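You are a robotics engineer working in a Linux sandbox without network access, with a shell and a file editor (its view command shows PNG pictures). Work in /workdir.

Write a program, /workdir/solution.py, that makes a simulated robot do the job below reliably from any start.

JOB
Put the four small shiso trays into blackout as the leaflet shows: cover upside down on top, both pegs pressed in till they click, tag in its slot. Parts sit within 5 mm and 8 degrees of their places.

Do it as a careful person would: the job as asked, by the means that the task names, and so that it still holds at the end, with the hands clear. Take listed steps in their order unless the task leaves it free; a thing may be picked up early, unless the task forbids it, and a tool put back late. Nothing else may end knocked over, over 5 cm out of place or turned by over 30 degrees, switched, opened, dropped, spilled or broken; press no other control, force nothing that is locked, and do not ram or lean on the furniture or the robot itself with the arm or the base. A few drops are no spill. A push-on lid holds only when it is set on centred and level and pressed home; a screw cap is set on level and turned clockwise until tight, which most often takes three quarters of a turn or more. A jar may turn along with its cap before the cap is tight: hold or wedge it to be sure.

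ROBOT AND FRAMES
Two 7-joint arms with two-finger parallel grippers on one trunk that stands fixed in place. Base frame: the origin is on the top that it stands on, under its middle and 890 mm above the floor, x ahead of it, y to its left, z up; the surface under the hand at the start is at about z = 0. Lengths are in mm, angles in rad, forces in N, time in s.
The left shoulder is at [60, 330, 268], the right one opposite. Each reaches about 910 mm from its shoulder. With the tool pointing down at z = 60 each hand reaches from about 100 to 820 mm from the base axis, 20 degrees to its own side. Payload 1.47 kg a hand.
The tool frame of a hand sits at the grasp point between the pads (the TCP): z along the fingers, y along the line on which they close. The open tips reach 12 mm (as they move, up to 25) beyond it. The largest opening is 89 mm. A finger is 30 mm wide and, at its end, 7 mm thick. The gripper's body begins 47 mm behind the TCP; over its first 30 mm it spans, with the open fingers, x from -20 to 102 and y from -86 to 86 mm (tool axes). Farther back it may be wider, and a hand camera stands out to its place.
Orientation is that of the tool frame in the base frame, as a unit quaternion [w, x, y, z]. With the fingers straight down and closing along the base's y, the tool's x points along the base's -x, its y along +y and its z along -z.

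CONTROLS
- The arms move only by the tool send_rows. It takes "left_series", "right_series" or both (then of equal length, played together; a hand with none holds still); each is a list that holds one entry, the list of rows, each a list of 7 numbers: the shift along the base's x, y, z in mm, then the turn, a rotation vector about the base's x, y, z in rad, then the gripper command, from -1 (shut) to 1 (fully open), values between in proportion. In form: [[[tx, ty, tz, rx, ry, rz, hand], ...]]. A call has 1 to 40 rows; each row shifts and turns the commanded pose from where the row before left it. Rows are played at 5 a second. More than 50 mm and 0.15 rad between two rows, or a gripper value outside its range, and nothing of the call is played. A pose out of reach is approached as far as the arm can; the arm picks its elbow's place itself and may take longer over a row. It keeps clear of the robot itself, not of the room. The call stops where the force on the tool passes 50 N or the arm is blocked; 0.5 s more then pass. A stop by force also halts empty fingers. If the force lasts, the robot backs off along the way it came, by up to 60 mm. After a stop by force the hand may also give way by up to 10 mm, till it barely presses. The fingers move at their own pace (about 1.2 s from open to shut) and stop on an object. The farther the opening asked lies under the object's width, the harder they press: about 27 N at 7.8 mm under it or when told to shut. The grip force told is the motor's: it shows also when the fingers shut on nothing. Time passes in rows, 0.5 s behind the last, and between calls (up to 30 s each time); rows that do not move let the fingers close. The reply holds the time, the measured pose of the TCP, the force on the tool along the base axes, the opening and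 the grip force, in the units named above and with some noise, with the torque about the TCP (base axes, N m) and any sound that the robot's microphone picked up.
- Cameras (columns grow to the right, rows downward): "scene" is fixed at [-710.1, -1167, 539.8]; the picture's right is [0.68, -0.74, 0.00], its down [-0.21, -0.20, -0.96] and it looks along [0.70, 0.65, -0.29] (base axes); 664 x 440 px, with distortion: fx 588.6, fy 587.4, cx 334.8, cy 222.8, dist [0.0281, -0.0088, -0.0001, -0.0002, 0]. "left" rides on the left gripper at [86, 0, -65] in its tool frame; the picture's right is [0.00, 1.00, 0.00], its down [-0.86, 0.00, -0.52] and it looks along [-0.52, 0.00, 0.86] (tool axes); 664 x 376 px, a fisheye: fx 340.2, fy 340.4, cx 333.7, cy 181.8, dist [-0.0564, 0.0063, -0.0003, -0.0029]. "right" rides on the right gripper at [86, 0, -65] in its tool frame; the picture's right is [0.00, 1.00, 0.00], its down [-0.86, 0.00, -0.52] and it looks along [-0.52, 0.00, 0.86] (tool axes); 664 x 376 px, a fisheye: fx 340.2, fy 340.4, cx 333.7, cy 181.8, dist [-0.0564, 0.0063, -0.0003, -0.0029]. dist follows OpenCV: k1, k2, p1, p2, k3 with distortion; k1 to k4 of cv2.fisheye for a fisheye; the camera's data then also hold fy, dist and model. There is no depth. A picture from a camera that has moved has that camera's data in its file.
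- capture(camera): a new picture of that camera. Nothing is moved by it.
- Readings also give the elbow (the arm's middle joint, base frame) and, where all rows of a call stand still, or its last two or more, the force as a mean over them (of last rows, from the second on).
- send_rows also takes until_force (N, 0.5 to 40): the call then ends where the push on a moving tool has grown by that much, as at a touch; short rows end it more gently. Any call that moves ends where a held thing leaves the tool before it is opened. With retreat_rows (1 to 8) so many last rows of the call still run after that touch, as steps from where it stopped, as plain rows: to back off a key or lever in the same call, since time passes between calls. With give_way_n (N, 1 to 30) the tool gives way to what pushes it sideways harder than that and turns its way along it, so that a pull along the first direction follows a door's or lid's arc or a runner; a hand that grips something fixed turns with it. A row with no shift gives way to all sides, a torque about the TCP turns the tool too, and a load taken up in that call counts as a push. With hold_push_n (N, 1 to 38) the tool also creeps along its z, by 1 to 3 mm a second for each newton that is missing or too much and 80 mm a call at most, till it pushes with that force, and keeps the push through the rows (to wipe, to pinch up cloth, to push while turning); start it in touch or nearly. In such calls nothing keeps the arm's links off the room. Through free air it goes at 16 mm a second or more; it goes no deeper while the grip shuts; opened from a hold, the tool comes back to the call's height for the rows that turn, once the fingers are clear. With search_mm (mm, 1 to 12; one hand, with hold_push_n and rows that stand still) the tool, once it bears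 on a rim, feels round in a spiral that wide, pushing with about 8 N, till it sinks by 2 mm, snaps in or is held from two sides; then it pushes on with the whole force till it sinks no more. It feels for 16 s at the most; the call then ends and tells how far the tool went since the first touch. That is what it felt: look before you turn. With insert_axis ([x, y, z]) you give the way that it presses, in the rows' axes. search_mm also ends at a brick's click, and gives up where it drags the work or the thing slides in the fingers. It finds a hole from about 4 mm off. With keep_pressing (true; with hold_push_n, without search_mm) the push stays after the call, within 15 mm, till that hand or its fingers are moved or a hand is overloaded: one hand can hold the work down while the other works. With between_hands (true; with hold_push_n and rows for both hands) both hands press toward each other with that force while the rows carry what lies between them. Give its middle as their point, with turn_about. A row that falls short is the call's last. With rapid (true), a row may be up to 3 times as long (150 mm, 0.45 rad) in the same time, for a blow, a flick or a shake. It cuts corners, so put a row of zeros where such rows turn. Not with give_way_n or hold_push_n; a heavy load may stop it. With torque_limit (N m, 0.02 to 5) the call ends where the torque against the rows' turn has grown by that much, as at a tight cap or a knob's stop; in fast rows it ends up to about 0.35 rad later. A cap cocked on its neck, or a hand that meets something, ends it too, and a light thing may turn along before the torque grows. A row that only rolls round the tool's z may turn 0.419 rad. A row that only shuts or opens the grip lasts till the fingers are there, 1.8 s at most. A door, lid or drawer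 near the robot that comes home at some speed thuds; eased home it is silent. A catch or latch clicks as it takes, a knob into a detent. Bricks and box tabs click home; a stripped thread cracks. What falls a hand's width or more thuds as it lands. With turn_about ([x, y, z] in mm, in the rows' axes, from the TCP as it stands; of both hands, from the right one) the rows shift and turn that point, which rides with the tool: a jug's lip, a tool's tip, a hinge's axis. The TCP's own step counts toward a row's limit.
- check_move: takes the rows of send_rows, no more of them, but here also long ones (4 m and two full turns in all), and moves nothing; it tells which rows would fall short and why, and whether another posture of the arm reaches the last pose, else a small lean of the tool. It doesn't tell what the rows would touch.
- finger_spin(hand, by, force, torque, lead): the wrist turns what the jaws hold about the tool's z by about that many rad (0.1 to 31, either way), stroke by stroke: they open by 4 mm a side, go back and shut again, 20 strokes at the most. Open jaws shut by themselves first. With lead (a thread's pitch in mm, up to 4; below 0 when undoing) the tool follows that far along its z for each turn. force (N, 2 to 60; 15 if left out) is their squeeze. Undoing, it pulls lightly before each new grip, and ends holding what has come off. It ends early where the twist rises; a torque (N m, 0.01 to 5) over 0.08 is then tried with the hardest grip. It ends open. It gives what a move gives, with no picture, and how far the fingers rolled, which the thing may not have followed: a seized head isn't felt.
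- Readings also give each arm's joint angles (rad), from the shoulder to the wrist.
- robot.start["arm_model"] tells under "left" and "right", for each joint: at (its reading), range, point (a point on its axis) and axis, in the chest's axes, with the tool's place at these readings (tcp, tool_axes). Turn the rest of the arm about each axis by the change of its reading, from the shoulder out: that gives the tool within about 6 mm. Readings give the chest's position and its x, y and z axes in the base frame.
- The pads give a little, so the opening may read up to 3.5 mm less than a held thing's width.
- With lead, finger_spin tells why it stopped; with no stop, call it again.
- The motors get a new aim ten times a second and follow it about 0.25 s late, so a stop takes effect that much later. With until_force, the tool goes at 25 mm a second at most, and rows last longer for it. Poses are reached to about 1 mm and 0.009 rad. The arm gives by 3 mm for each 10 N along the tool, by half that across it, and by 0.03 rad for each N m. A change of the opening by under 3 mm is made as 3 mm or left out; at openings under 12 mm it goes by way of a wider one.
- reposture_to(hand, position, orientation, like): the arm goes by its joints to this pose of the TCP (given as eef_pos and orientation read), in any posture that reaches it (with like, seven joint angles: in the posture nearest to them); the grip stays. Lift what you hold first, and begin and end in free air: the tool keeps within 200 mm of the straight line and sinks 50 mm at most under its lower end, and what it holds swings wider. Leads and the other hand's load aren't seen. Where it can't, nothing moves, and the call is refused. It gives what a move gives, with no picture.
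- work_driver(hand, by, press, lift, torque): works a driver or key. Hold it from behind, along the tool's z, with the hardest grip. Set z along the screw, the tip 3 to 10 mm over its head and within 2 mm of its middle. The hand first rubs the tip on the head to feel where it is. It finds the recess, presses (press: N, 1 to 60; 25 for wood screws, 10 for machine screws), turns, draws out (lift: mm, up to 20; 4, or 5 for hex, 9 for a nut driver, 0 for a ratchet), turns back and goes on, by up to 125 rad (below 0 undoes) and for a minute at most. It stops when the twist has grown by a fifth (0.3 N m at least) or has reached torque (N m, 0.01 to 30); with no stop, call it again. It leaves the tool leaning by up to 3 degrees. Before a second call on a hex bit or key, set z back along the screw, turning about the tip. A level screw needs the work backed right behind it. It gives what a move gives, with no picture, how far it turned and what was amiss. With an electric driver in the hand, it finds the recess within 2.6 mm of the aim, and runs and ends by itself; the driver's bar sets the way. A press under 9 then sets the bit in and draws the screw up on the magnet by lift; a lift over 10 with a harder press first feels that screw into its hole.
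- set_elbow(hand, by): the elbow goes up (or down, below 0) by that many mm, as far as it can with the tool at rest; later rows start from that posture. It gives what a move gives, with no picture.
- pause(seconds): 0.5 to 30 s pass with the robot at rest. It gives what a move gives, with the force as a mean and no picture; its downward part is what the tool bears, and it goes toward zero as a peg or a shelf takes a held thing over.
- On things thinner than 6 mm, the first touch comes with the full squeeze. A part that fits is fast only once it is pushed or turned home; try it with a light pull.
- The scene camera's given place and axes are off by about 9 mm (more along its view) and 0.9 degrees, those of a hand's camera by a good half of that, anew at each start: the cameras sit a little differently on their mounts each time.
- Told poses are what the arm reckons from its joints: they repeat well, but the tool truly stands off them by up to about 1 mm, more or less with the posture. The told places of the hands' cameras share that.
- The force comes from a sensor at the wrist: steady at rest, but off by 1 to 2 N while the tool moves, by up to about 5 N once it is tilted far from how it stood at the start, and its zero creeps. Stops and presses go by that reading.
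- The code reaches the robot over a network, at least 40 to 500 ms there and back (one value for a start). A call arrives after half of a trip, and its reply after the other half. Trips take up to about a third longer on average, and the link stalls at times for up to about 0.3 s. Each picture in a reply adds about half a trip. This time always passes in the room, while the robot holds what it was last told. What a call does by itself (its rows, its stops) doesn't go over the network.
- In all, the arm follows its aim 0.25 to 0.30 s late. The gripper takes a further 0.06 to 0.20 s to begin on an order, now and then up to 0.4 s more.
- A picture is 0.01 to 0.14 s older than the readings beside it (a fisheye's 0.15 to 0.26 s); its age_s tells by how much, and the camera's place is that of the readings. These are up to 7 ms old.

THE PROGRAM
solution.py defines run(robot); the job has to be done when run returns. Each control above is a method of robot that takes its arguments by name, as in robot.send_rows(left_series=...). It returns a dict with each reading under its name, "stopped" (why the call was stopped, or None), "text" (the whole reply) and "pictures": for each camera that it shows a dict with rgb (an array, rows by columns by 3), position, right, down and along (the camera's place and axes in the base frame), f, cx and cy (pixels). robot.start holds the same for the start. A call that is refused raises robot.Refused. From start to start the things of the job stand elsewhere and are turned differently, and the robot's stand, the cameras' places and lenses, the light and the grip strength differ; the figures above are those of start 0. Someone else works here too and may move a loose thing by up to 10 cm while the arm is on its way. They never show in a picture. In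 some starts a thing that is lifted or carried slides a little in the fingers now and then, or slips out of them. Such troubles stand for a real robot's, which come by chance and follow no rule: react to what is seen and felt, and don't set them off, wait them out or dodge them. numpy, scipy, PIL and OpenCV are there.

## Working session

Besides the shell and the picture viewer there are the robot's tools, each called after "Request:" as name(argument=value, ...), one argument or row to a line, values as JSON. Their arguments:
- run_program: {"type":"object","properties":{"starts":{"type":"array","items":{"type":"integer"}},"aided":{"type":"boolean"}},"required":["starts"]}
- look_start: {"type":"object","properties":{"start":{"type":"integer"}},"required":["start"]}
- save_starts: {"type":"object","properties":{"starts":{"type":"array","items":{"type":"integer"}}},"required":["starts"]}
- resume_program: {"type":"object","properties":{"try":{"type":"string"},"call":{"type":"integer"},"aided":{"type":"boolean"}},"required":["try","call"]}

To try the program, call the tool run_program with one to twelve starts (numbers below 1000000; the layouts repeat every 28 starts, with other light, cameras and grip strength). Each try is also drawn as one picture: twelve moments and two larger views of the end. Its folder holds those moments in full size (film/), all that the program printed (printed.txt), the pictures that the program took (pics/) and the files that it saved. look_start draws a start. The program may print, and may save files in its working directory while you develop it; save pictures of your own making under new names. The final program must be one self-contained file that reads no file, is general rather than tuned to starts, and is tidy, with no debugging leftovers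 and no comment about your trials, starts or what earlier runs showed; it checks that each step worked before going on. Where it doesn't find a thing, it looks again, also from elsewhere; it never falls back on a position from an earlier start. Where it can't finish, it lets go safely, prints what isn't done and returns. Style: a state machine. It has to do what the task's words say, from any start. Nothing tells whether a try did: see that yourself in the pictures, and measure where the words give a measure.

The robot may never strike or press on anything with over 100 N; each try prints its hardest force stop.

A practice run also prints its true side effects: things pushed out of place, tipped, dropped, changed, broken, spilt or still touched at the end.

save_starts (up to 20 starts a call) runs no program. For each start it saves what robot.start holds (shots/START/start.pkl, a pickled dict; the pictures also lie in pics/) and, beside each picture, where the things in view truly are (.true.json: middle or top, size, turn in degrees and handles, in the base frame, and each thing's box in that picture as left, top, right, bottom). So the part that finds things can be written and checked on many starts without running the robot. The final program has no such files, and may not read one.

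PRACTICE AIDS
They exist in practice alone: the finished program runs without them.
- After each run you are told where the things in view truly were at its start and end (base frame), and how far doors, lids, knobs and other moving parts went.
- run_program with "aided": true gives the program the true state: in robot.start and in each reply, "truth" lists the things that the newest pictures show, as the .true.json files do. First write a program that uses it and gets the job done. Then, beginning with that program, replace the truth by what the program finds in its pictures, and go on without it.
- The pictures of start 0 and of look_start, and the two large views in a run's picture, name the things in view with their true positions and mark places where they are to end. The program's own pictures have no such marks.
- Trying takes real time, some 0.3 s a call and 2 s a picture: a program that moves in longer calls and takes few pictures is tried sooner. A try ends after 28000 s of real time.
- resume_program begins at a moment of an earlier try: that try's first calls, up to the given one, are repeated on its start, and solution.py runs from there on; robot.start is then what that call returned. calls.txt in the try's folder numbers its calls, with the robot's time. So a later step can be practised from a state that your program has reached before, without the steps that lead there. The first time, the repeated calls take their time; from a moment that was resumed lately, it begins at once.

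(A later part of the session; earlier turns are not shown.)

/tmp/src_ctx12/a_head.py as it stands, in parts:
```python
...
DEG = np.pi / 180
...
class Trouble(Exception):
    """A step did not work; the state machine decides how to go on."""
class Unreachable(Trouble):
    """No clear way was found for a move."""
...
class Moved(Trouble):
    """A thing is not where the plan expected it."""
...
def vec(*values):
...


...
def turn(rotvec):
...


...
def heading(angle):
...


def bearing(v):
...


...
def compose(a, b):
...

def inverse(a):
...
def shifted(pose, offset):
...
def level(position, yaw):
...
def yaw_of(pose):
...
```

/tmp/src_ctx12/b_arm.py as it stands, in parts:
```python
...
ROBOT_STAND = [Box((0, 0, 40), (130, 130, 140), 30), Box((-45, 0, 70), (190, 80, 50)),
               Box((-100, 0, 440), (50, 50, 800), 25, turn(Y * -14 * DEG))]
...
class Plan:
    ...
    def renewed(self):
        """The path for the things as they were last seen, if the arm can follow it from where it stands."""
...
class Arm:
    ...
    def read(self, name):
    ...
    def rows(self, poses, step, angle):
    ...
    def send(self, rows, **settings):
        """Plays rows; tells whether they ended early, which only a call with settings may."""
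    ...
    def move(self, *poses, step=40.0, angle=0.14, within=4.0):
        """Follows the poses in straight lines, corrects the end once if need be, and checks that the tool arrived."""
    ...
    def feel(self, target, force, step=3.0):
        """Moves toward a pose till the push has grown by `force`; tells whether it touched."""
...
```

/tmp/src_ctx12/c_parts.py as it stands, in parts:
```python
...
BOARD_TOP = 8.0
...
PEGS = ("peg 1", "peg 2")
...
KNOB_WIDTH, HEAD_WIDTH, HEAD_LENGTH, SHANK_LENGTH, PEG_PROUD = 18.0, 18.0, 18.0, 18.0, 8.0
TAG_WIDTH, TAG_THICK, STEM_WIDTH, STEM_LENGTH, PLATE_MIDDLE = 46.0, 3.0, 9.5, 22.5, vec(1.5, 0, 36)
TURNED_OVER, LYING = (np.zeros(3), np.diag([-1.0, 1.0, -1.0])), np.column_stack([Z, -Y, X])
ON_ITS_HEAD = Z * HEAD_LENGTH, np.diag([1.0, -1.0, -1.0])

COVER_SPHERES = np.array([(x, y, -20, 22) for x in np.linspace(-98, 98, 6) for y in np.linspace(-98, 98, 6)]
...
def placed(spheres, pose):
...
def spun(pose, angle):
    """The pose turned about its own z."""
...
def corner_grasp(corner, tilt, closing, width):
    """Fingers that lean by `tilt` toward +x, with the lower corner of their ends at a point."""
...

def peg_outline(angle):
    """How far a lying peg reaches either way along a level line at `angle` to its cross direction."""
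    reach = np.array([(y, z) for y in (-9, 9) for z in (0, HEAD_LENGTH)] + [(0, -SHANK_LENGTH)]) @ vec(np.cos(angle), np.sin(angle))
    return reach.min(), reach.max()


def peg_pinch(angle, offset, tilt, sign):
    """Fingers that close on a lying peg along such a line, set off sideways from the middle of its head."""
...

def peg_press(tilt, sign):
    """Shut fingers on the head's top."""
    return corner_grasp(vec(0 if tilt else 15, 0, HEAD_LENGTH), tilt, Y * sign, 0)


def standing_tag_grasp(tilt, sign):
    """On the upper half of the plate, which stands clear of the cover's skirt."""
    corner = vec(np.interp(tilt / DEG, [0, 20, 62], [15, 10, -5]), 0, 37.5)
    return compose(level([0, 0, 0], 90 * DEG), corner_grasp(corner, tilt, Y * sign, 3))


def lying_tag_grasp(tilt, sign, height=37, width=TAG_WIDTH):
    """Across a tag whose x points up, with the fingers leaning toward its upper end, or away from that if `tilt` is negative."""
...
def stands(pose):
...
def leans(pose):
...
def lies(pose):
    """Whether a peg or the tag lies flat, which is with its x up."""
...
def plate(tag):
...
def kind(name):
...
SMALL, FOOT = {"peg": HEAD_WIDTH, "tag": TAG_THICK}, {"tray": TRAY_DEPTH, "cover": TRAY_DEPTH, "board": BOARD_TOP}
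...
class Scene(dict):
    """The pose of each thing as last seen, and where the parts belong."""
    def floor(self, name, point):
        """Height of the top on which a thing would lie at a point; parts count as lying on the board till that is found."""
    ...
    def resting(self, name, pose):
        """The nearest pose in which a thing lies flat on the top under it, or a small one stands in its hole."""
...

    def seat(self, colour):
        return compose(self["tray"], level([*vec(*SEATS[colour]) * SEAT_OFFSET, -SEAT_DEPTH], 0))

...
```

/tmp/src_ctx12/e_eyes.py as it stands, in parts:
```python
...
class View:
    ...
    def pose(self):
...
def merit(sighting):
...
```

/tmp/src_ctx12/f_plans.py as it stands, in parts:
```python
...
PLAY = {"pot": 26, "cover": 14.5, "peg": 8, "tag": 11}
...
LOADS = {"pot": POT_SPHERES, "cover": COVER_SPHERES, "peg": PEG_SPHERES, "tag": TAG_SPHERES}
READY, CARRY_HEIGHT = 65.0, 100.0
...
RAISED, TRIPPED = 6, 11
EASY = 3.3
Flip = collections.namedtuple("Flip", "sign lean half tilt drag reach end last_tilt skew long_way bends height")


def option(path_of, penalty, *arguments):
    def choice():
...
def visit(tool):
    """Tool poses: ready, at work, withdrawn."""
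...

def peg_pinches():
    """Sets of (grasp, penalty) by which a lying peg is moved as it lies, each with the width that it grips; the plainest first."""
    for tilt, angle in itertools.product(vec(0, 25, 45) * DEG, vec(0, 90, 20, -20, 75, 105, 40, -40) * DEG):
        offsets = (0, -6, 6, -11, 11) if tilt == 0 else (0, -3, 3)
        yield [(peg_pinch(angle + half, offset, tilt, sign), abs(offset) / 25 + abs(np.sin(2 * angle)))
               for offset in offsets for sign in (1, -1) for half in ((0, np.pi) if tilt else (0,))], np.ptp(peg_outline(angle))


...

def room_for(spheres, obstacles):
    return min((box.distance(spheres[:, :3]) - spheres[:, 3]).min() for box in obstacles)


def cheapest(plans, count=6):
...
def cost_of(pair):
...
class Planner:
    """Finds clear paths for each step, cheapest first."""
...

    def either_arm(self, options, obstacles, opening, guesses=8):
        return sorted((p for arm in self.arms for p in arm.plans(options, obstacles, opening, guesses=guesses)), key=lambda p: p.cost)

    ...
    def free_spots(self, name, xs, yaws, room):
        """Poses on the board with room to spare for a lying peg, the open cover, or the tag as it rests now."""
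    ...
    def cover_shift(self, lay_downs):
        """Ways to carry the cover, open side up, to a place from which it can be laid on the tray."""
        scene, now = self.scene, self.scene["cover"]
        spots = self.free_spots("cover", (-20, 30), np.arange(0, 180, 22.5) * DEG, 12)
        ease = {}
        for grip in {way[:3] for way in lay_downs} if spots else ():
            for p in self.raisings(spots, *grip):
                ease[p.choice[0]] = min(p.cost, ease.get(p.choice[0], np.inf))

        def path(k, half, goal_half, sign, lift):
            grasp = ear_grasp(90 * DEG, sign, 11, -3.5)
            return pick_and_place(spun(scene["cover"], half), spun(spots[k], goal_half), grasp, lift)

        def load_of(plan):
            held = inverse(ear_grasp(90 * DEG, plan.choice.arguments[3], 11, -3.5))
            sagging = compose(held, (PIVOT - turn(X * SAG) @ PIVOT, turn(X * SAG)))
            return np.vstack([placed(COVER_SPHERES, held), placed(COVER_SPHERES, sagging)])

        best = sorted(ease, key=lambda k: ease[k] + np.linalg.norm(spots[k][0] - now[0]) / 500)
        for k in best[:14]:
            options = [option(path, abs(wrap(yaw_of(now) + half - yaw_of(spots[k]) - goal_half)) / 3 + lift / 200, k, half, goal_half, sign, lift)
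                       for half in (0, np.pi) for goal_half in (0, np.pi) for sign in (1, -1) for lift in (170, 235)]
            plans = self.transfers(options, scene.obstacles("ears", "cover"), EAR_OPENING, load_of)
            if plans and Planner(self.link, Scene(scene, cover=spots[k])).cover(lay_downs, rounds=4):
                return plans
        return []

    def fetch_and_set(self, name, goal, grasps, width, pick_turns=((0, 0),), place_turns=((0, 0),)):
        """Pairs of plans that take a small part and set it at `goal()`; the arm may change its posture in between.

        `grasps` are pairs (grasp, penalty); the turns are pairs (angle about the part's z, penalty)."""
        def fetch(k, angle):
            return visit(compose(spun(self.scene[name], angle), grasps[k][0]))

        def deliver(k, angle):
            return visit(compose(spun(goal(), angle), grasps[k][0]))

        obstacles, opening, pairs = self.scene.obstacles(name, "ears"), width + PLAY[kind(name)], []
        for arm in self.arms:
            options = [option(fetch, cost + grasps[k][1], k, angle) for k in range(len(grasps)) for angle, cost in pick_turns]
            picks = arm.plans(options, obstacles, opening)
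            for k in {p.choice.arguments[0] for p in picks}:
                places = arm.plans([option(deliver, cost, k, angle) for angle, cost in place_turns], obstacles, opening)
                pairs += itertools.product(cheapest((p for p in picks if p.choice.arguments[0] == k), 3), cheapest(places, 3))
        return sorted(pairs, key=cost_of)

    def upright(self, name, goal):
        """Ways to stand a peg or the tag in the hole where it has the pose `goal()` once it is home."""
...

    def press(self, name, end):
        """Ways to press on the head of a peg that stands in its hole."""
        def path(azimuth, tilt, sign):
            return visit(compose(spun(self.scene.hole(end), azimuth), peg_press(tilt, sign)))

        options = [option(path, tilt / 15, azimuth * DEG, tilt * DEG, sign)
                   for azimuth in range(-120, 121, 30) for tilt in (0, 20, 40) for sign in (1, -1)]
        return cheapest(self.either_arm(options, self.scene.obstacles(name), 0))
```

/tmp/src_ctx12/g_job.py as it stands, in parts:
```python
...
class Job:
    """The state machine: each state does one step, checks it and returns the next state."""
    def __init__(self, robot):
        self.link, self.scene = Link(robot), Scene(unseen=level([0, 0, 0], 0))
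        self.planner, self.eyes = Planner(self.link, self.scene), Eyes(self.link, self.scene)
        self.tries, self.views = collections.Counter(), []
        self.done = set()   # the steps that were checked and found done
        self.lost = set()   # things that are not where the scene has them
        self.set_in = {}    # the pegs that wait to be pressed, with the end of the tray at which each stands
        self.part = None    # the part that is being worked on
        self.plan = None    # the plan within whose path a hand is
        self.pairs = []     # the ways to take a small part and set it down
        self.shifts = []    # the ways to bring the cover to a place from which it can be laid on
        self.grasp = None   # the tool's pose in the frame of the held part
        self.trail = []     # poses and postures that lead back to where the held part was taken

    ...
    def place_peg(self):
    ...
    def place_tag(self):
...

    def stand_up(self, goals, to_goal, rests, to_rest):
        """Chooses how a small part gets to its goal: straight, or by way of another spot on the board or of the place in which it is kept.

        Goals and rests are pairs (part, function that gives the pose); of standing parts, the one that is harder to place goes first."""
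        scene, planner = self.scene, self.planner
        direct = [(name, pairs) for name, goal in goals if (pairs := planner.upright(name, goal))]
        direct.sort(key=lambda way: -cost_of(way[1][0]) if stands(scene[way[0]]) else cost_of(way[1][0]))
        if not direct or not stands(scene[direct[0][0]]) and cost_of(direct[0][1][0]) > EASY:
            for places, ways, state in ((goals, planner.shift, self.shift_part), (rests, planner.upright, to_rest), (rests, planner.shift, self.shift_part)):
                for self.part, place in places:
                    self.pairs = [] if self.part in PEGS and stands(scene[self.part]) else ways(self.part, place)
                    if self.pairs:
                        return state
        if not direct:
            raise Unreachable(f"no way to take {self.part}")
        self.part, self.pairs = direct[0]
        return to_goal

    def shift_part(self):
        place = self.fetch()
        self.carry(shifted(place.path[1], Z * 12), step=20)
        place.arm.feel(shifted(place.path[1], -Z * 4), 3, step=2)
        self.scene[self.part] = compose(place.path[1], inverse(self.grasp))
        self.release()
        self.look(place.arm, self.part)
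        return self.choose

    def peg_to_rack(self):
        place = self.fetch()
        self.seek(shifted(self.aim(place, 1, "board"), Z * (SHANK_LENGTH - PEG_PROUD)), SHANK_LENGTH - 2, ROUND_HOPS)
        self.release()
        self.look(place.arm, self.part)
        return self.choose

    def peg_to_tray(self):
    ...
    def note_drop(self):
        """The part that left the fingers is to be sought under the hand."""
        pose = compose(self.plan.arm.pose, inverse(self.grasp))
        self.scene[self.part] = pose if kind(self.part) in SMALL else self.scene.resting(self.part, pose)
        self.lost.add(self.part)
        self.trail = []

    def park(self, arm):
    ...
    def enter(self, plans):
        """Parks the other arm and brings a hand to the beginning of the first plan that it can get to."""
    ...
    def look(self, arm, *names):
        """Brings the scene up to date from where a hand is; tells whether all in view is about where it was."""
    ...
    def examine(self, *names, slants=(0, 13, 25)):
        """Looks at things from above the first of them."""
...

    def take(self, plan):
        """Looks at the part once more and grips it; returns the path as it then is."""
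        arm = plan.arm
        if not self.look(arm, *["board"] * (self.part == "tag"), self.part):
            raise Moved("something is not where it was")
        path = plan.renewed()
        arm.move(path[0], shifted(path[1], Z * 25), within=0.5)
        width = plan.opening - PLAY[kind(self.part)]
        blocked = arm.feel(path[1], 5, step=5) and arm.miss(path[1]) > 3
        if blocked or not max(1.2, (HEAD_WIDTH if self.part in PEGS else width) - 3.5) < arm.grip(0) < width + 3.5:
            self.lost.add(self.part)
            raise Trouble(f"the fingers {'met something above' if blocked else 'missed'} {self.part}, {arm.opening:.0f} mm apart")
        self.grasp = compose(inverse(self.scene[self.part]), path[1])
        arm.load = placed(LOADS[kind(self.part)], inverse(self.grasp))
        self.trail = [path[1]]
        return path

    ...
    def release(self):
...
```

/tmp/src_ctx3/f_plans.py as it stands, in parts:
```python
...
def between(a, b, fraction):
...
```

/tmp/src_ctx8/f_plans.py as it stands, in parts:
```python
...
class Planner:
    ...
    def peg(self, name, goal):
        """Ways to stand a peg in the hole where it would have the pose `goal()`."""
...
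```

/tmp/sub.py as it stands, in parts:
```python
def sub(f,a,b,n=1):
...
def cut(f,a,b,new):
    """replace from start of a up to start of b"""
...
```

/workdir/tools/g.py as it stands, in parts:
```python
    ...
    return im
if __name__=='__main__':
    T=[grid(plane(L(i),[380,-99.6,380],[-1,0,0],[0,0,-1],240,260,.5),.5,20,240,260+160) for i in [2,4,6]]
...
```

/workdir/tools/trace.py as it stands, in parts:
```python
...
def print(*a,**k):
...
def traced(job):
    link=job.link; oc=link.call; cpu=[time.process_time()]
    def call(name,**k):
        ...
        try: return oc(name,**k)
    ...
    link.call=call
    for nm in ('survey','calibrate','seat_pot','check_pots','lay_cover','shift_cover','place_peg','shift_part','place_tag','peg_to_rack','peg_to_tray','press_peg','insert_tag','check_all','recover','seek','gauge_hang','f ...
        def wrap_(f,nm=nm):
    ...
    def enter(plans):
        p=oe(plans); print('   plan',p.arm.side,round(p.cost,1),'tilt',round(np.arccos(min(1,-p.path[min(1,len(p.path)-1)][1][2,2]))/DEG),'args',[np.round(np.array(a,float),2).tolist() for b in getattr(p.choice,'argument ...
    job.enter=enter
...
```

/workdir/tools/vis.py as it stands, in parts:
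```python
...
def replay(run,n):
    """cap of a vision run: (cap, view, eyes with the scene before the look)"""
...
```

```bash
cd /workdir && for k in 94 95 96 98 99 100; do echo "== $k"; ls runs/049_start$k/cap_*.pkl | tail -1; grep -v "GLIDE\|plan " runs/049_start$k/log.txt | tail -7 | cut -c1-200; done; sed -n 300,504p src/e_eyes.py
```

```text
== 94
runs/049_start94/cap_066.pkl
== recover tag 1014.0
   see 65  tag [160.3, 304.9, 1.4] yaw -180 tilt 90 ERR [-0.3, -0.9, -4.6] ttilt 90 moved 0.2
== place_tag tag 1023.8
place_tag: no way to take tag
== recover tag 1023.8
   see 66  tag [160.4, 305.0, 1.5] yaw -177 tilt 90 ERR [-0.2, -0.8, -4.6] ttilt 90 moved 0.1
Not done: tag
== 95
runs/049_start95/cap_089.pkl
== recover peg 2 1405.0
   see 88  peg 2 [252.6, -374.8, 26.0] yaw 33 tilt 180 ERR [-0.4, 0.2, -0.0] ttilt 180 moved 0.2
== place_peg peg 2 1419.0
place_peg: no way to take peg 2
== recover peg 2 1419.0
   see 89  peg 2 [252.5, -374.7, 26.0] yaw 32 tilt 180 ERR [-0.5, 0.3, -0.0] ttilt 180 moved 0.2
Not done: peg 2, tag
== 96
runs/049_start96/cap_073.pkl
== recover tag 1352.3
   see 72  tag [235.1, 140.2, 31.1] yaw 51 tilt 90 ERR [-0.1, 0.1, 0.1] ttilt 90 moved 0.0
== place_tag tag 1369.1
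place_tag: no way to take tag
== recover tag 1369.1
   see 73  tag [235.1, 140.2, 31.1] yaw 51 tilt 90 ERR [-0.1, 0.1, 0.1] ttilt 90 moved 0.0
Not done: tag
== 98
runs/049_start98/cap_086.pkl
== recover peg 1 1182.6
   see 85  peg 1 [232.8, 322.1, 20.2] yaw -35 tilt 145 ERR [0.8, -0.9, 1.2] ttilt 144 moved 0.2
== place_peg peg 1 1194.0
place_peg: no way to take peg 1
== recover peg 1 1194.0
   see 86  peg 1 [232.9, 322.0, 20.2] yaw -36 tilt 145 ERR [0.9, -1.0, 1.2] ttilt 144 moved 0.1
Not done: peg 1, tag
== 99
runs/049_start99/cap_064.pkl
== recover peg 1 1164.7
   see 63  peg 1 [39.2, -48.1, 9.0] yaw -56 tilt 90 ERR [-0.8, 0.9, 0.0] ttilt 90 moved 0.3
== place_peg peg 1 1185.9
place_peg: no way to take peg 1
== recover peg 1 1185.9
   see 64  peg 1 [39.5, -47.8, 9.0] yaw -56 tilt 90 ERR [-0.5, 1.2, 0.0] ttilt 90 moved 0.4
Not done: peg 1, tag
== 100
runs/049_start100/cap_050.pkl
== recover peg 2 721.7
   see 49  peg 2 [359.6, 11.8, 26.0] yaw 157 tilt 180 ERR [-0.4, 0.8, -0.0] ttilt 180 moved 0.3
== place_peg peg 1 745.9
place_peg: no way to take peg 2
== recover peg 2 745.9
   see 50  peg 2 [359.9, 11.6, 26.0] yaw 157 tilt 180 ERR [-0.1, 0.6, -0.0] ttilt 180 moved 0.4
Not done: peg 1, peg 2, tag
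        density[np.linalg.norm(grid - found[-1], axis=2) < 30] = 0
    return found


# For each kind: the grid step of a search, and the turn after which the outline is about the same.
SEARCH = {"board": (6, np.pi), "leaflet": (10, 2 * np.pi), "bottle": (5, 2 * np.pi), "tray": (6, np.pi / 2), "cover": (6, np.pi / 2),
          "pot": (4, np.pi / 2), "peg": (2.5, 2 * np.pi)}
# The ways in which a kind may lie or stand, the usual one first.
STANCES = {"board": [level([0, 0, 8], 0)], "leaflet": [level([0, 0, 0], 0)], "bottle": [level([0, 0, 0], 0)], "tray": [level([0, 0, 48], 0)],
           "cover": [level([0, 0, 48], 0), (Z * 8, TURNED_OVER[1]), (Z * 48, TURNED_OVER[1])], "pot": [level([0, 0, 8], 0), level([0, 0, 45], 0)],
           "peg": [(Z * 17, LYING), level([0, 0, 29], 0), (Z * 26, TURNED_OVER[1]), level([0, 0, 58], 0), (Z * 97, LYING), (Z * 106, TURNED_OVER[1])],
           "tag": [LYING, np.eye(3), turn(X * 90 * DEG), turn(X * -90 * DEG)]}
TABLE, CELL = (vec(330, 0), vec(330, 850)), 12
WIDE, NARROW = (12, 7, 4, 2.5, 2), (4, 2.5, 2)
SLIDES = [vec(x, 0, z) for x, z in ((0, 0), (6, 0), (-6, 0), (0, 6), (0, -6))]
# The least merit of a sighting that is believed, for each kind, and of one that needs no second thought.
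FAIR, GOOD = {"board": 0.35, "leaflet": 0.4, "bottle": 0.4, "tray": 0.45, "cover": 0.3, "pot": 0.45, "peg": 0.5, "tag": 0.55}, 0.7
Sighting = collections.namedtuple("Sighting", "pose hits count")


def merit(sighting):
    return sighting.hits / (sighting.count + 8)


def worth(sighting):
    return sighting.hits * merit(sighting)


class Eyes:
    """Finds the things in the pictures of the hands' cameras and keeps the scene up to date."""

    def __init__(self, link, scene):
        self.link, self.scene = link, scene
        self.mounts = dict.fromkeys(SIDES, level([0, 0, 0], 0))

    def picture(self, arm):
        self.link.rest()
        return View(self.link.robot.capture(camera=arm.side)["pictures"][arm.side], arm, self.mounts)

    def fit(self, name, views, pose, firmness, reaches):
        trial = Scene(self.scene, **{name: pose})
        adjust(trial, views, {name: (pose, firmness)}, reaches)
        return Sighting(trial[name], *support(trial, views, name))

    def flat(self, name, pose):
        """The stiffness of a thing that lies flat."""
        if kind(name) in SMALL:
            return stiffness((1, 1, 4), (1, 1, 1)) if stands(pose) and pose[0][2] > 45 else stiffness((8, 8, 0.05), (0.15, 0.15, 24))
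        return stiffness((8, 8, 0.02), (0.02, 0.02, 4))

    def sight(self, name, views, pose, reaches=WIDE):
        """Fits a thing near a pose: as lying flat or, if that fits much better, as tilted."""
        if name == "tag":
            return self.sight_tag(views, pose)
        rest = self.scene.resting(name, pose)
        flat = self.fit(name, views, rest, self.flat(name, rest), reaches)
        if merit(flat) > 0.8 or kind(name) not in ("pot", "cover", "peg"):
            return flat
        lean = 15 if kind(name) == "peg" else 5
        tilted = self.fit(name, views, pose if apart(pose, rest) > 3 else flat.pose, stiffness((8, 8, 5), (lean,) * 3), reaches)
        return tilted if merit(tilted) > 1.1 * merit(flat) + 0.02 else flat

    def sight_tag(self, views, pose):
        """Fits the tag's print near a pose, in the views that show its face."""
        views = [view for view in views if view.shows(self.scene, "tag", plate(pose)) and find_print(view, pose, 0, 1)[1] > 150]
        if not views:
            return Sighting(pose, 0, 0)
        view = max(views, key=lambda view: find_print(view, pose, 12, 1)[0])
        rest = self.on_ray(view, find_print(view, pose, 12, 1)[2])

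        def moved(twist):
            axes = turn(twist[3:] / 25) @ rest[1]
            return tag_at(plate(rest) + twist[:3], axes)

        def cost(twist):
            matches = [find_print(view, moved(twist), 0, 0.5)[0] for view in views]
            return 0.01 * np.log1p(twist[2:5] @ twist[2:5]) - np.sum(np.maximum(matches, 0) ** 2)

        best = moved(minimize(cost, np.zeros(6), method="Nelder-Mead", options={"initial_simplex": np.eye(7, 6) * 1.5, "xatol": 0.1}).x)
        return Sighting(best, 100 * max(find_print(view, best, 0, 0.5)[0] for view in views), 92)

    def on_ray(self, view, pose):
        """The resting pose in which the tag shows at the same place in a view."""
        for _ in range(2):
            rest = self.scene.resting("tag", pose)
            pose = tag_at(view.behind(plate(pose), plate(rest)[2]), rest[1])
        return pose

    def search_tag(self, views, centre, half):
        """Sightings of the tag in its holder, in its slot and in each stance wherever there is ink."""
        matches = []
        for view in views:
            spots = ink_spots(view, view.unexplained(self.scene, "tag"), centre, half, 5)
            for spot, z, stance, yaw in itertools.product(spots, (25, 110), STANCES["tag"], np.arange(0, 360, 12) * DEG):
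                axes = turn(Z * yaw) @ stance
                if axes[:, 0] @ unit(view.pose[0] - spot) > 0.2:
                    matches.append(find_print(view, self.on_ray(view, tag_at(view.behind(spot, z), axes)), 10, 1))
        poses = [pose for _, _, pose in sorted(matches, key=lambda match: -match[0])[:4]]
        return [self.sight_tag(views, pose) for pose in (self.scene.holder(), self.scene.slot(), *poses)]

    def search_tilted(self, scene, views, centre, half):
        """Sightings of the cover wherever it leans, with either side up and its ears either way."""
        loose, over = stiffness((20, 20, 20), (12, 12, 12)), (Z * -TRAY_DEPTH, TURNED_OVER[1])
        firsts = [self.fit("cover", views, pose, loose, (24, 16, 10, 6, 4)) for pose in dark_slabs(scene, views, vec(*centre), vec(*half), 8)]
        return [self.fit("cover", views, spun(pose, quarter), loose, (16, *WIDE)) for first in sorted(firsts, key=worth)[-2:]
                for pose in (first.pose, compose(first.pose, over)) for quarter in (0, 90 * DEG)]

    def search(self, name, views, centre=TABLE[0], half=TABLE[1]):
        """The best sighting of a thing within a region, given by its middle and half sides."""
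        others = Scene({other: pose for other, pose in self.scene.items() if other != name})
        found = [Sighting(None, 0, 0)]
        if not views:
            return found[0]
        if name == "tag":
            return max(found + self.search_tag(views, centre, half), key=merit)
        if name in self.scene:
            found.append(self.sight(name, views, self.scene[name]))
        for stance in STANCES[kind(name)]:
            for pose in peaks(others, views, name, stance, centre, half, 4 if kind(name) in ("peg", "board", "bottle") else 2):
                rest = others.resting(name, pose)
                first = self.fit(name, views, rest, self.flat(name, rest), WIDE[:3])
                turns = np.arange(0, 2 * np.pi - 0.1, SEARCH[kind(name)][1]) if kind(name) != "pot" and merit(first) > 0.25 else [0]
                found += [self.sight(name, views, (first.pose[0], turn(Z * angle) @ first.pose[1]), WIDE[1:]) for angle in turns]
            twins = [pose[0] for other, pose in others.items() if kind(other) == kind(name) == "peg"]
            found = [seen for seen in found if not seen.pose or all(np.linalg.norm(seen.pose[0] - twin) > 14 for twin in twins)]
            if merit(max(found, key=worth)) > GOOD + 0.05:
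                break
        if name == "cover" and len(views) > 2 and merit(max(found, key=worth)) < GOOD:
            found += [self.sight(name, views, max(self.search_tilted(others, views, centre, half), key=worth).pose, NARROW)]
        return max(found, key=worth)

    def accept(self, name, sighting):
        """Enters a sighting in the scene if it is believable, and tells whether it is."""
        if merit(sighting) < FAIR[kind(name)]:
            return False
        self.scene[name] = sighting.pose
        return True

    def follow(self, name, view):
        """Measures a thing anew if it is in view; tells whether it has kept track.

        It takes clear signs to give up the place at which the thing was last seen."""
        pose, seen = self.scene[name], self.glance(name, view)
        if seen.count < 15:
            return True
        rivals = (lambda: self.sight(name, [view], pose), lambda: self.search(name, [view], pose[0][:2], (130, 130)))
        for rival in rivals if name in PARTS else ():
            if merit(seen) < GOOD:
                other = rival()
                seen = other if worth(other) > 1.3 * worth(seen) + 5 and merit(other) > FAIR[kind(name)] else seen
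        quarters = np.round(bearing(pose[1][:, 0] @ seen.pose[1]) / (90 * DEG))
        if quarters and name in ("tray", "cover"):
            seen = self.sight(name, [view], spun(seen.pose, quarters * 90 * DEG), NARROW)
        return self.accept(name, seen) or merit(seen) > FAIR[kind(name)] / 2

    def glance(self, name, view):
        """The best sighting of a thing very near its last place; from above, the tag shows its edge against a block that it stands in."""
        pose = self.scene[name]
        if name != "tag":
            return self.fit(name, [view], pose, self.flat(name, pose) + STEADY, NARROW)
        if place := self.scene.socket(pose):
            edge = self.fit(name, [view], place, stiffness((1, 0.3, 0.3), (0.3, 1, 1), place[1]), NARROW)
            return Sighting(place, min(edge.hits, 15) * 5, 92 if edge.count > 12 else 0)
        return self.sight_tag([view], pose)

    def follow_held(self, name, view, axes):
        """Measures how a part lies between fingers with these axes."""
        if name != "tag":
            fits = [self.fit(name, [view], shifted(self.scene[name], axes @ slide), stiffness((2, 0.7, 2), (1.5, 6, 1.5), axes), WIDE) for slide in SLIDES]
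            seen = max(fits, key=lambda seen: merit(seen) + 0.1 * (seen is fits[0]))
            if merit(seen) > FAIR[kind(name)] / 2:
                self.scene[name] = seen.pose

    def review(self, arm, names, held):
        """Takes a picture, measures the held part and the named things and checks the other parts; returns those that it misses."""
        view = self.picture(arm)
        if held:
            self.follow_held(held, view, arm.pose[1])
        missed = {name for name in names if not self.follow(name, view)}
        others = {name: self.glance(name, view) for name in self.scene if name in PARTS and name not in (*names, held, "tag")}
        return missed | {name for name, seen in others.items() if seen.count > 60 and merit(seen) < 0.15}

    def discover(self, names, views):
        """Seeks things all over the top; returns those that it does not find."""
        for name in names:
            if not self.accept(name, self.search(name, views)):
                self.scene.pop(name, None)
        return [name for name in names if name not in self.scene]

    def calibrate(self, views):
        """Fits the cameras' mounts together with the large things that are known."""
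        beliefs = {}
        for name in ("board", "tray", "cover", *SEATS):
            if name in self.scene:
                pose, rest = self.scene[name], self.scene.resting(name, self.scene[name])
                beliefs[name] = (rest, self.flat(name, rest)) if apart(pose, rest) < 2.5 else (pose, stiffness((8, 8, 3), (3, 3, 8)))
        adjust(self.scene, views, beliefs, WIDE, calibrate=True)

    def survey(self, views):
        """Finds the large things, first roughly, which tells how the cameras sit; returns those that it does not find."""
        for name in ("tray", *SEATS, "board"):
            if pose := self.search(name, views).pose:
                self.scene[name] = pose
        self.calibrate(views)
        return self.discover(("tray", "cover", "board", *SEATS, "leaflet", "bottle"), views)
```

```bash
cd /workdir && cat > /tmp/d1.py <<'E'
exec(open('/workdir/tools/vis.py').read())
import time
for run,n,name in (('049_start96',73,'tag'),('049_start95',89,'peg 2'),('049_start100',50,'peg 2'),('049_start100',50,'peg 1'),('049_start98',86,'peg 1'),('049_start94',66,'tag')):
    c,v,e,arm=replay(run,n); P=Planner(e.link,e.scene); s=e.scene
    print(run,name,s[name][0],s[name][1].round(2).tolist(),'board',s['board'][0],'tray',s['tray'][0],yaw_of(s['tray'])/DEG,'leaflet',s['leaflet'][0], 'in board',compose(inverse(s['board']),s[name])[0])
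    goals=[s.slot] if name=='tag' else [functools.partial(s.hole,e_) for e_ in (1,-1)]
    for goal in goals:
        t=time.time()
        spots = P.free_spots(name, (-50, 30), np.arange(0, 360, 90) * DEG, 70)
        spots.sort(key=lambda spot: np.linalg.norm(spot[0] - goal()[0]) + np.linalg.norm(spot[0] - s[name][0]) / 2)
        on=[Planner(P.link, Scene(s, **{name: spot})).upright(name, goal) for spot in spots[:16]]
        print('  ',len(spots),[round(cost_of(p[0]),1) if p else None for p in on],round(time.time()-t,1))
E
python3 /tmp/d1.py
```

```text
049_start96 tag [235.15 140.22  31.13] [[0.64, 0.0, -0.77], [0.77, 0.0, 0.64], [0.0, -1.0, -0.0]] board [ 311.59 -125.56    8.  ] tray [ 244.15 -127.88   48.  ] 95.86420894872823 leaflet [508.77 -85.07   0.  ] in board [-80.83 264.49  23.08]
   56 [np.float64(3.8), np.float64(3.6), np.float64(3.2), np.float64(3.5), None, None, np.float64(3.5), np.float64(3.4), None, np.float64(2.8), np.float64(4.0), np.float64(3.3), np.float64(3.3), np.float64(3.4), None, np.float64(3.0)] 6.5
049_start95 peg 2 [ 252.64 -374.79   26.  ] [[0.84, 0.54, -0.0], [0.54, -0.84, -0.0], [-0.0, -0.0, -1.0]] board [ 324.86 -200.61    8.  ] tray [ 339.88 -180.09   48.  ] 179.94100880840472 leaflet [ 509.59 -219.      0.  ] in board [ -72.05 -174.25   17.98]
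   58 [None, None, np.float64(3.1), np.float64(2.8), None, np.float64(2.4), None, None, None, np.float64(2.1), np.float64(2.4), np.float64(2.8), np.float64(3.4), np.float64(2.3), np.float64(2.8), np.float64(2.4)] 3.0
   58 [np.float64(2.4), np.float64(2.3), None, np.float64(4.0), np.float64(2.2), None, None, np.float64(2.6), np.float64(2.2), np.float64(2.2), np.float64(2.2), np.float64(2.3), np.float64(2.4), np.float64(2.6), None, np.float64(1.9)] 5.4
049_start100 peg 2 [359.6  11.8  26. ] [[-0.92, 0.39, -0.0], [0.39, 0.92, -0.0], [-0.0, -0.0, -1.0]] board [ 319.04 -156.23    8.  ] tray [ 298.8  -138.27   48.  ] 9.920339790014447 leaflet [ 507.05 -135.53    0.  ] in board [ 38.77 168.44  18.04]
   56 [np.float64(2.1), None, np.float64(2.6), np.float64(2.1), None, np.float64(2.2), np.float64(2.4), np.float64(2.5), np.float64(2.3), np.float64(1.8), None, None, np.float64(2.0), np.float64(2.8), np.float64(3.2), np.float64(2.3)] 5.4
   56 [np.float64(2.7), np.float64(2.5), None, np.float64(2.3), np.float64(2.8), None, None, np.float64(2.2), None, np.float64(3.0), np.float64(2.2), None, np.float64(1.7), np.float64(2.3), np.float64(2.3), None] 3.3
049_start100 peg 1 [489.83  -7.48   9.  ] [[-0.0, -1.0, -0.07], [-0.0, 0.07, -1.0], [1.0, -0.0, -0.0]] board [ 319.04 -156.23    8.  ] tray [ 298.8  -138.27   48.  ] 9.920339790014447 leaflet [ 507.05 -135.53    0.  ] in board [169.2  150.55   1.04]
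   52 [np.float64(2.1), np.float64(2.4), np.float64(2.5), np.float64(2.5), np.float64(2.4), np.float64(2.2), np.float64(2.6), np.float64(3.0), np.float64(2.7), np.float64(1.8), None, None, np.float64(2.0), np.float64(2.9), np.float64(3.5), None] 6.0
   52 [np.float64(2.8), np.float64(2.4), None, np.float64(2.0), np.float64(2.5), None, None, np.float64(2.2), np.float64(2.6), np.float64(2.3), None, np.float64(1.8), np.float64(2.9), np.float64(3.6), None, np.float64(2.1)] 2.8
049_start98 peg 1 [232.85 322.11  20.25] [[0.76, -0.64, 0.02], [-0.54, -0.62, 0.57], [-0.35, -0.45, -0.82]] board [ 325.32 -149.98    8.  ] tray [ 340.77 -129.81   48.  ] -179.64055110709626 leaflet [ 501.98 -150.65    0.  ] in board [-92.47 472.1   12.18]
   61 [None, None, np.float64(3.5), np.float64(2.0), None, None, np.float64(2.3), None, None, None, None, np.float64(2.3), np.float64(2.5), np.float64(3.6), None, np.float64(2.4)] 3.3
   61 [None, np.float64(1.9), None, np.float64(3.2), np.float64(2.3), None, None, np.float64(2.0), np.float64(2.2), np.float64(2.5), np.float64(2.2), np.float64(2.0), np.float64(2.1), None, None, np.float64(2.0)] 5.3
049_start94 tag [160.28 304.95   1.39] [[-0.0, -0.95, -0.3], [-0.0, 0.3, -0.95], [1.0, -0.0, -0.0]] board [ 325.62 -200.43    8.  ] tray [ 340.24 -179.28   48.  ] -179.8754422773524 leaflet [ 500.46 -200.92    0.  ] in board [-165.05  505.47   -6.63]
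   49 [np.float64(5.0), np.float64(4.4), np.float64(2.7), None, np.float64(2.9), np.float64(4.2), np.float64(3.0), np.float64(3.8), np.float64(3.1), np.float64(5.1), None, np.float64(5.8), np.float64(3.9), np.float64(4.9), None, None] 4.6
```

```bash
cd /workdir && cat > /tmp/e1.py <<'E'
exec(open('/tmp/sub.py').read())
# ---- parts
cut('c_parts.py','def peg_outline(angle):','def peg_press(','''def peg_pinch(angle, offset, tilt, sign, height):
    """Fingers that close on a lying peg across its head or, at a right angle, from end to end; `offset` sets them off sideways."""
    closing, side = Y * np.cos(angle) + Z * np.sin(angle), Z * np.cos(angle) - Y * np.sin(angle)
    ground = side * (side @ HEAD_MIDDLE) - X * HEAD_WIDTH / 2, np.column_stack([-side, closing, X])
    return compose(ground, corner_grasp(vec(15 - tilt / DEG / 3 + offset, 0, height), tilt, Y * sign, HEAD_WIDTH))


def peg_lean(peg):
    """By how much a peg's point is raised from lying."""
    return -np.arcsin(np.clip(peg[1][2, 2], -1, 1))


def leaning(angle):
    """The turn about the middle of its head that raises the point of a lying peg."""
    return HEAD_MIDDLE - turn(-Y * angle) @ HEAD_MIDDLE, turn(-Y * angle)


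def tips_on(point, tilt, sign):
    """Shut fingers that bear on a point from above."""
    return corner_grasp(point + X * (0 if tilt else 15), tilt, Y * sign, 0)


''')
cut('c_parts.py','def peg_press(','def standing_tag_grasp(','')
sub('c_parts.py','ON_ITS_HEAD = Z * HEAD_LENGTH, np.diag([1.0, -1.0, -1.0])\n','HEAD_MIDDLE = Z * HEAD_LENGTH / 2\nTAG_CORNERS = [vec(0, y, z) for y in (-23, 0, 23) for z in (STEM_LENGTH, 50)] + [Z * 0]\n')
sub('c_parts.py','''    def seat(self, colour):''','''    def propped(self, name):
        """Whether a part is the lying tag and has a corner up on the edge of a higher top."""
        position, axes = self[name]
        return name == "tag" and lies(self[name]) and any(
            self.floor(name, position + axes @ corner) > self.floor(name, plate(self[name])) for corner in TAG_CORNERS)

    def seat(self, colour):''')
# ---- eyes
sub('e_eyes.py','''        return tilted if merit(tilted) > 1.1''','''        if name in PEGS and leans(tilted.pose):
            tilted = tilted._replace(pose=spun(tilted.pose, bearing(tilted.pose[1][2])))
        return tilted if merit(tilted) > 1.1''')
# ---- plans
cut('f_plans.py','def peg_pinches():','def room_for(','''def peg_pinches(peg):
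    """Sets of (grasp, penalty) by which a loose peg is moved, each with the width that it grips; the plainest first."""
    lean = peg_lean(peg)
    ways = [(0, 2, HEAD_WIDTH)] + [(90 * DEG, height, HEAD_LENGTH + SHANK_LENGTH) for height in (2, BOARD_TOP + 1.5) if abs(lean) < 15 * DEG]
    for tilt, (angle, height, width) in itertools.product(vec(0, 25, 45) * DEG, ways):
        offsets = (0, -6, 6, -11, 11) if tilt == 0 else (0, -3, 3)
        yield [(compose(leaning(-lean), peg_pinch(angle + half, offset, tilt, sign, height)), abs(offset) / 25)
               for offset in offsets for sign in (1, -1) for half in ((0, np.pi) if tilt else (0,))], width


def tag_pinches(tag):
    """The same for the tag: by the plate's edges or by the stem if it lies flat, else by its faces."""
    if not lies(tag):
        yield [(compose(level([0, 0, 0], half), standing_tag_grasp(tilt * DEG, sign)), 0)
               for tilt in (0, 20, 50, 75, 90) for half in (0, np.pi) for sign in (1, -1)], TAG_THICK
    for tilts in ((0,), (20, -20), (40, -40)) if lies(tag) else ():
        yield [(lying_tag_grasp(tilt * DEG, sign), 0) for tilt in tilts for sign in (1, -1)], TAG_WIDTH
        yield [(lying_tag_grasp(tilt * DEG, sign, np.interp(tilt, [-20, 0, 20], [8, 5, 17]), STEM_WIDTH), 0.5) for tilt in tilts for sign in (1, -1)], STEM_WIDTH


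''')
cut('f_plans.py','    def fetch_and_set(','    def press(self','''    def picks(self, name, grasps, width, turns=((0, 0),)):
        """The best plans to take a small part, in one list for each arm and each of the pairs (grasp, penalty).

        The turns are pairs (angle about the part's z, penalty)."""
        def path(grasp, angle):
            return visit(compose(spun(self.scene[name], angle), grasp))

        options = [option(path, penalty + cost, grasp, angle) for grasp, penalty in grasps for angle, cost in turns]
        groups = collections.defaultdict(list)
        for plan in self.either_arm(options, self.scene.obstacles(name), width + PLAY[kind(name)], 12):
            groups[plan.arm, id(plan.choice.arguments[0])].append(plan)
        return [cheapest(plans, 3) for plans in groups.values()]

    def pinches(self, name):
        """Such lists for a part that is only to be moved."""
        part, found = self.scene[name], []
        turns = [(angle * DEG, 0) for angle in (range(0, 360, 30) if name in PEGS and peg_lean(part) > 80 * DEG else [0])]
        for grasps, width in tag_pinches(part) if name == "tag" else peg_pinches(part):
            found += self.picks(name, grasps, width, turns)
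            if sum(plans[0].cost < EASY / 2 for plans in found) > (20 if len(turns) > 1 else 1):
                break
        return sorted(found, key=lambda plans: plans[0].cost)[:24]

    def deliveries(self, name, picks, goal, turns=((0, 0),)):
        """Pairs of a pick and a plan that sets the part at `goal()`; the arm may change its posture in between."""
        def path(grasp, angle):
            return visit(compose(spun(goal(), angle), grasp))

        obstacles, pairs = self.scene.obstacles(name, "ears"), []
        for plans in picks:
            options = [option(path, cost, plans[0].choice.arguments[0], angle) for angle, cost in turns]
            pairs += itertools.product(plans, cheapest(plans[0].arm.plans(options, obstacles, plans[0].opening), 3))
        return sorted(pairs, key=cost_of)

    def upright(self, name, goal):
        """Ways to stand a peg or the tag in the hole where it has the pose `goal()` once it is home."""
        def grasps(grasp, tilts, penalty):
            return [(grasp(tilt * DEG, sign), tilt * penalty) for tilt in tilts for sign in (1, -1)]

        if name == "tag":
            turns = [(0, 0), (np.pi, 0)]
            if lies(self.scene[name]):
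                return self.deliveries(name, self.picks(name, grasps(lying_tag_grasp, (32, 45, 56), 0), TAG_WIDTH), goal, turns)
            return self.deliveries(name, self.picks(name, grasps(standing_tag_grasp, (0, 20, 35, 50, 62), 1 / 40), TAG_THICK, turns), goal, turns)
        if stands(self.scene[name]):
            picks = self.picks(name, grasps(standing_peg_grasp, (0, 22, 45), 1 / 30), HEAD_WIDTH, [(angle * DEG, 0) for angle in range(0, 360, 30)])
        else:
            picks = self.picks(name, grasps(lying_peg_grasp, (32, 45), 0), HEAD_WIDTH)
        turns = [(angle * DEG, abs(angle) / 80) for angle in range(-120, 121, 20)]
        return self.deliveries(name, picks, lambda: shifted(goal(), Z * PEG_PROUD), turns)

    def shift(self, name, goal):
        """Ways to lay a loose peg or the tag at a place from which it can be stood at `goal()`; a leaning peg tips over there."""
        part, picks = self.scene[name], self.pinches(name)
        lean = np.clip(peg_lean(part), -TIPPING, TIPPING) * (name in PEGS)
        spots = self.free_spots(name, (-50, 30), np.arange(0, 360, 90) * DEG, 70) if picks else []
        spots.sort(key=lambda spot: np.linalg.norm(spot[0] - goal()[0]) + np.linalg.norm(spot[0] - part[0]) / 2)
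        ways = []
        for spot in spots[:48]:
            onward = self.supposing(name, spot).upright(name, goal)
            if onward and cost_of(onward[0]) < EASY - 0.3:
                pairs = self.deliveries(name, picks, functools.partial(shifted, compose(spot, leaning(lean)), Z * 9 * abs(lean) / TIPPING))
                ways += [pairs] * bool(pairs)
                if len(ways) > 3 or pairs and cost_of(pairs[0]) < EASY:
                    break
        return min(ways, key=lambda pairs: cost_of(pairs[0]), default=[])

    def drag(self, name, goal):
        """Ways to draw a lying part, under the shut fingers' tips, to where they get round it; a peg slides lengthwise."""
        scene, part = self.scene, self.scene[name]

        def middle(pose):
            return plate(pose) if name == "tag" else pose[0] + pose[1] @ HEAD_MIDDLE

        def path(way, azimuth, tilt, sign):
            tool = compose(level(middle(scene[name]), azimuth), tips_on(Z * (SMALL[kind(name)] / 2 + 0.5), tilt, sign))
            climb = Z * (scene.floor(name, middle(scene[name]) + way) - scene.floor(name, middle(scene[name])))
            return [shifted(tool, Z * READY), shifted(tool, climb.clip(0)), shifted(tool, way + climb.clip(0)), shifted(tool, way + Z * READY)]

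        others = [box for box in scene.obstacles(name) + ROBOT_STAND if box.size[2] != BOARD_TOP]
        angles = bearing(part[1][:, 2]) + np.arange(0, 360, 30 if name == "tag" else 180) * DEG
        options = []
        for way in [heading(angle) * length for angle in angles for length in (30, 60) if lies(part)]:
            moved = self.supposing(name, scene.resting(name, shifted(part, way)))
            rooms = [room_for(placed(LOADS[kind(name)], shifted(part, way * f)), others) for f in (0, 0.25, 0.5, 0.75, 1)]
            climbs = scene.floor(name, middle(part) + way) > scene.floor(name, middle(part))
            if min(rooms) > min(rooms[0] - 1, 0) and not moved.scene.propped(name) and (scene.propped(name) or not climbs):
                ease = min((plans[0].cost for plans in moved.pinches(name)), default=np.inf) - climbs
                options += [option(path, ease + tilt / 20 - min(rooms[-1], 40) / 40, way, azimuth * DEG, tilt * DEG, sign)
                            for azimuth in range(0, 360, 45) for tilt in (0, 20, 40) for sign in (1, -1) if ease < np.inf]
        return cheapest(self.either_arm(options, scene.obstacles(name), 0, 4))

''')
sub('f_plans.py','peg_press(tilt, sign)','tips_on(Z * HEAD_LENGTH, tilt, sign)')
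sub('f_plans.py','''    def either_arm(self''','''    def supposing(self, name, pose):
        """A planner for the scene with one thing elsewhere."""
        return Planner(self.link, Scene(self.scene, **{name: pose}))

    def either_arm(self''')
sub('f_plans.py','Planner(self.link, Scene(scene, cover=spots[k])).cover','self.supposing("cover", spots[k]).cover')
sub('f_plans.py','EASY = 3.3\n','EASY = 3.3\n# A peg that is let go with its point raised by this much comes to lie.\nTIPPING = 35 * DEG\n')
# ---- job
cut('g_job.py','    def stand_up(self','    def shift_part(self','''    def stand_up(self, goals, to_goal, rests, to_rest):
        """Chooses how a small part gets to its goal: straight, or by way of another spot or of the place in which it is kept.

        Goals and rests are pairs (part, function that gives the pose); of standing parts, the one that is harder to place goes first."""
        scene, planner = self.scene, self.planner
        direct = [(name, pairs) for name, goal in goals if (pairs := planner.upright(name, goal))]
        direct.sort(key=lambda way: -cost_of(way[1][0]) if stands(scene[way[0]]) else cost_of(way[1][0]))
        detours = [([(name, goal) for name, goal in goals if scene.propped(name) or self.fumbles[name] > 1], planner.drag, self.drag_part)]
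        if not direct or not stands(scene[direct[0][0]]) and cost_of(direct[0][1][0]) > EASY:
            detours += [(goals, planner.shift, self.shift_part), (rests, planner.upright, to_rest), (rests, planner.shift, self.shift_part)]
            detours += [(goals, planner.drag, self.drag_part)] * (not direct)
        for places, ways, state in detours:
            for self.part, place in places:
                self.ways = [] if self.part in PEGS and stands(scene[self.part]) else ways(self.part, place)
                if self.ways:
                    return state
        if not direct:
            raise Unreachable(f"no way to take {self.part}")
        self.part, self.ways = direct[0]
        return to_goal

    def drag_part(self):
        plan = self.enter(self.ways)
        arm, path = plan.arm, self.approach(plan)
        way = path[2][0] - path[1][0]
        if arm.feel(shifted(path[1], -Z * 10), 2, step=2):
            arm.send(arm.rows([shifted(arm.pose, way)], 4, 1), hold_push_n=5, insert_axis=[0, 0, -1])
            self.scene[self.part] = self.scene.resting(self.part, shifted(self.scene[self.part], way))
        self.fumbles[self.part] = 0
        self.release()
        self.examine(self.part)
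        return self.choose

''')
sub('g_job.py','self.pairs','self.ways',0)
sub('g_job.py','''        self.ways = []     # the ways to take a small part and set it down
        self.shifts = []    # the ways to bring the cover to a place from which it can be laid on
''','''        self.ways = []      # the ways that were chosen for the next state
''')
sub('g_job.py','self.shifts','self.ways',0)
sub('g_job.py','self.tries, self.views = collections.Counter(), []','self.tries, self.fumbles, self.views = collections.Counter(), collections.Counter(), []')
cut('g_job.py','    def take(self, plan):','        width = plan.opening','''    def approach(self, plan):
        """Looks at the part once more and brings the fingers close over it; returns the path as it then is."""
        if not self.look(plan.arm, *["board"] * (self.part == "tag"), self.part):
            raise Moved("something is not where it was")
        path = plan.renewed()
        plan.arm.move(path[0], shifted(path[1], Z * 25), within=0.5)
        return path

    def take(self, plan):
        """Grips the part; returns the path on which it is to go."""
        arm, path = plan.arm, self.approach(plan)
''')
sub('g_job.py','''            self.lost.add(self.part)
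            raise Trouble(f"the fingers''','''            self.lost.add(self.part)
            self.fumbles[self.part] += 1
            raise Trouble(f"the fingers''')
sub('/workdir/tools/trace.py',"for a in (b[:10]+b[11:] if isinstance(b,Flip) else [b])]","for a in (b[:10]+b[11:] if isinstance(b,Flip) else [b[0]] if isinstance(b,tuple) else [b])]")
sub('/workdir/tools/trace.py',"'shift_tag')","'drag_part')")
E
python3 /tmp/e1.py && cat > /tmp/d2.py <<'E'
exec(open('/workdir/tools/vis.py').read())
import time
def decide(e,name):
    j=Job.__new__(Job); j.link=e.link; j.scene=e.scene; j.planner=Planner(e.link,e.scene); j.fumbles=collections.Counter(); j.part=name
    j.done=set(PEGS)-{name}
    t=time.time()
    try:
        st=j.place_tag() if name=='tag' else j.place_peg()
        w=j.ways[0]; p=w[0] if isinstance(w,tuple) else w
        return st.__name__,round(cost_of(w) if isinstance(w,tuple) else w.cost,1),p.arm.side,'open',p.opening,'tilt',round(np.arccos(min(1,-p.path[1][1][2,2]))/DEG),(p.choice.arguments[0].round() if st.__name__=='drag_part' else ''),round(time.time()-t,1)
    except Unreachable: return 'NONE',round(time.time()-t,1)
if __name__=='__main__':
  for run,n,name in (('049_start96',73,'tag'),('049_start95',89,'peg 2'),('049_start100',50,'peg 2'),('049_start100',50,'peg 1'),('049_start98',86,'peg 1'),('049_start94',66,'tag'),('049_start99',64,'peg 1')):
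    c,v,e,arm=replay(run,n)
    if name in PEGS and leans(e.scene[name]): e.scene[name]=spun(e.scene[name],bearing(e.scene[name][1][2]))
    print(run,name,*decide(e,name))
E
python3 /tmp/d2.py
```

```text
049_start96 tag NONE 0.5
049_start95 peg 2 shift_part 1.8 right open 26.0 tilt 25  5.2
049_start100 peg 2 shift_part 1.5 right open 26.0 tilt 25  4.4
049_start100 peg 1 shift_part 1.5 right open 44.0 tilt 0  1.6
049_start98 peg 1 shift_part 2.6 right open 26.0 tilt 25  1.3
049_start94 tag drag_part 2.7 right open 0 tilt 40 [ 57. -18.   0.] 4.9
049_start99 peg 1 NONE 5.3
```

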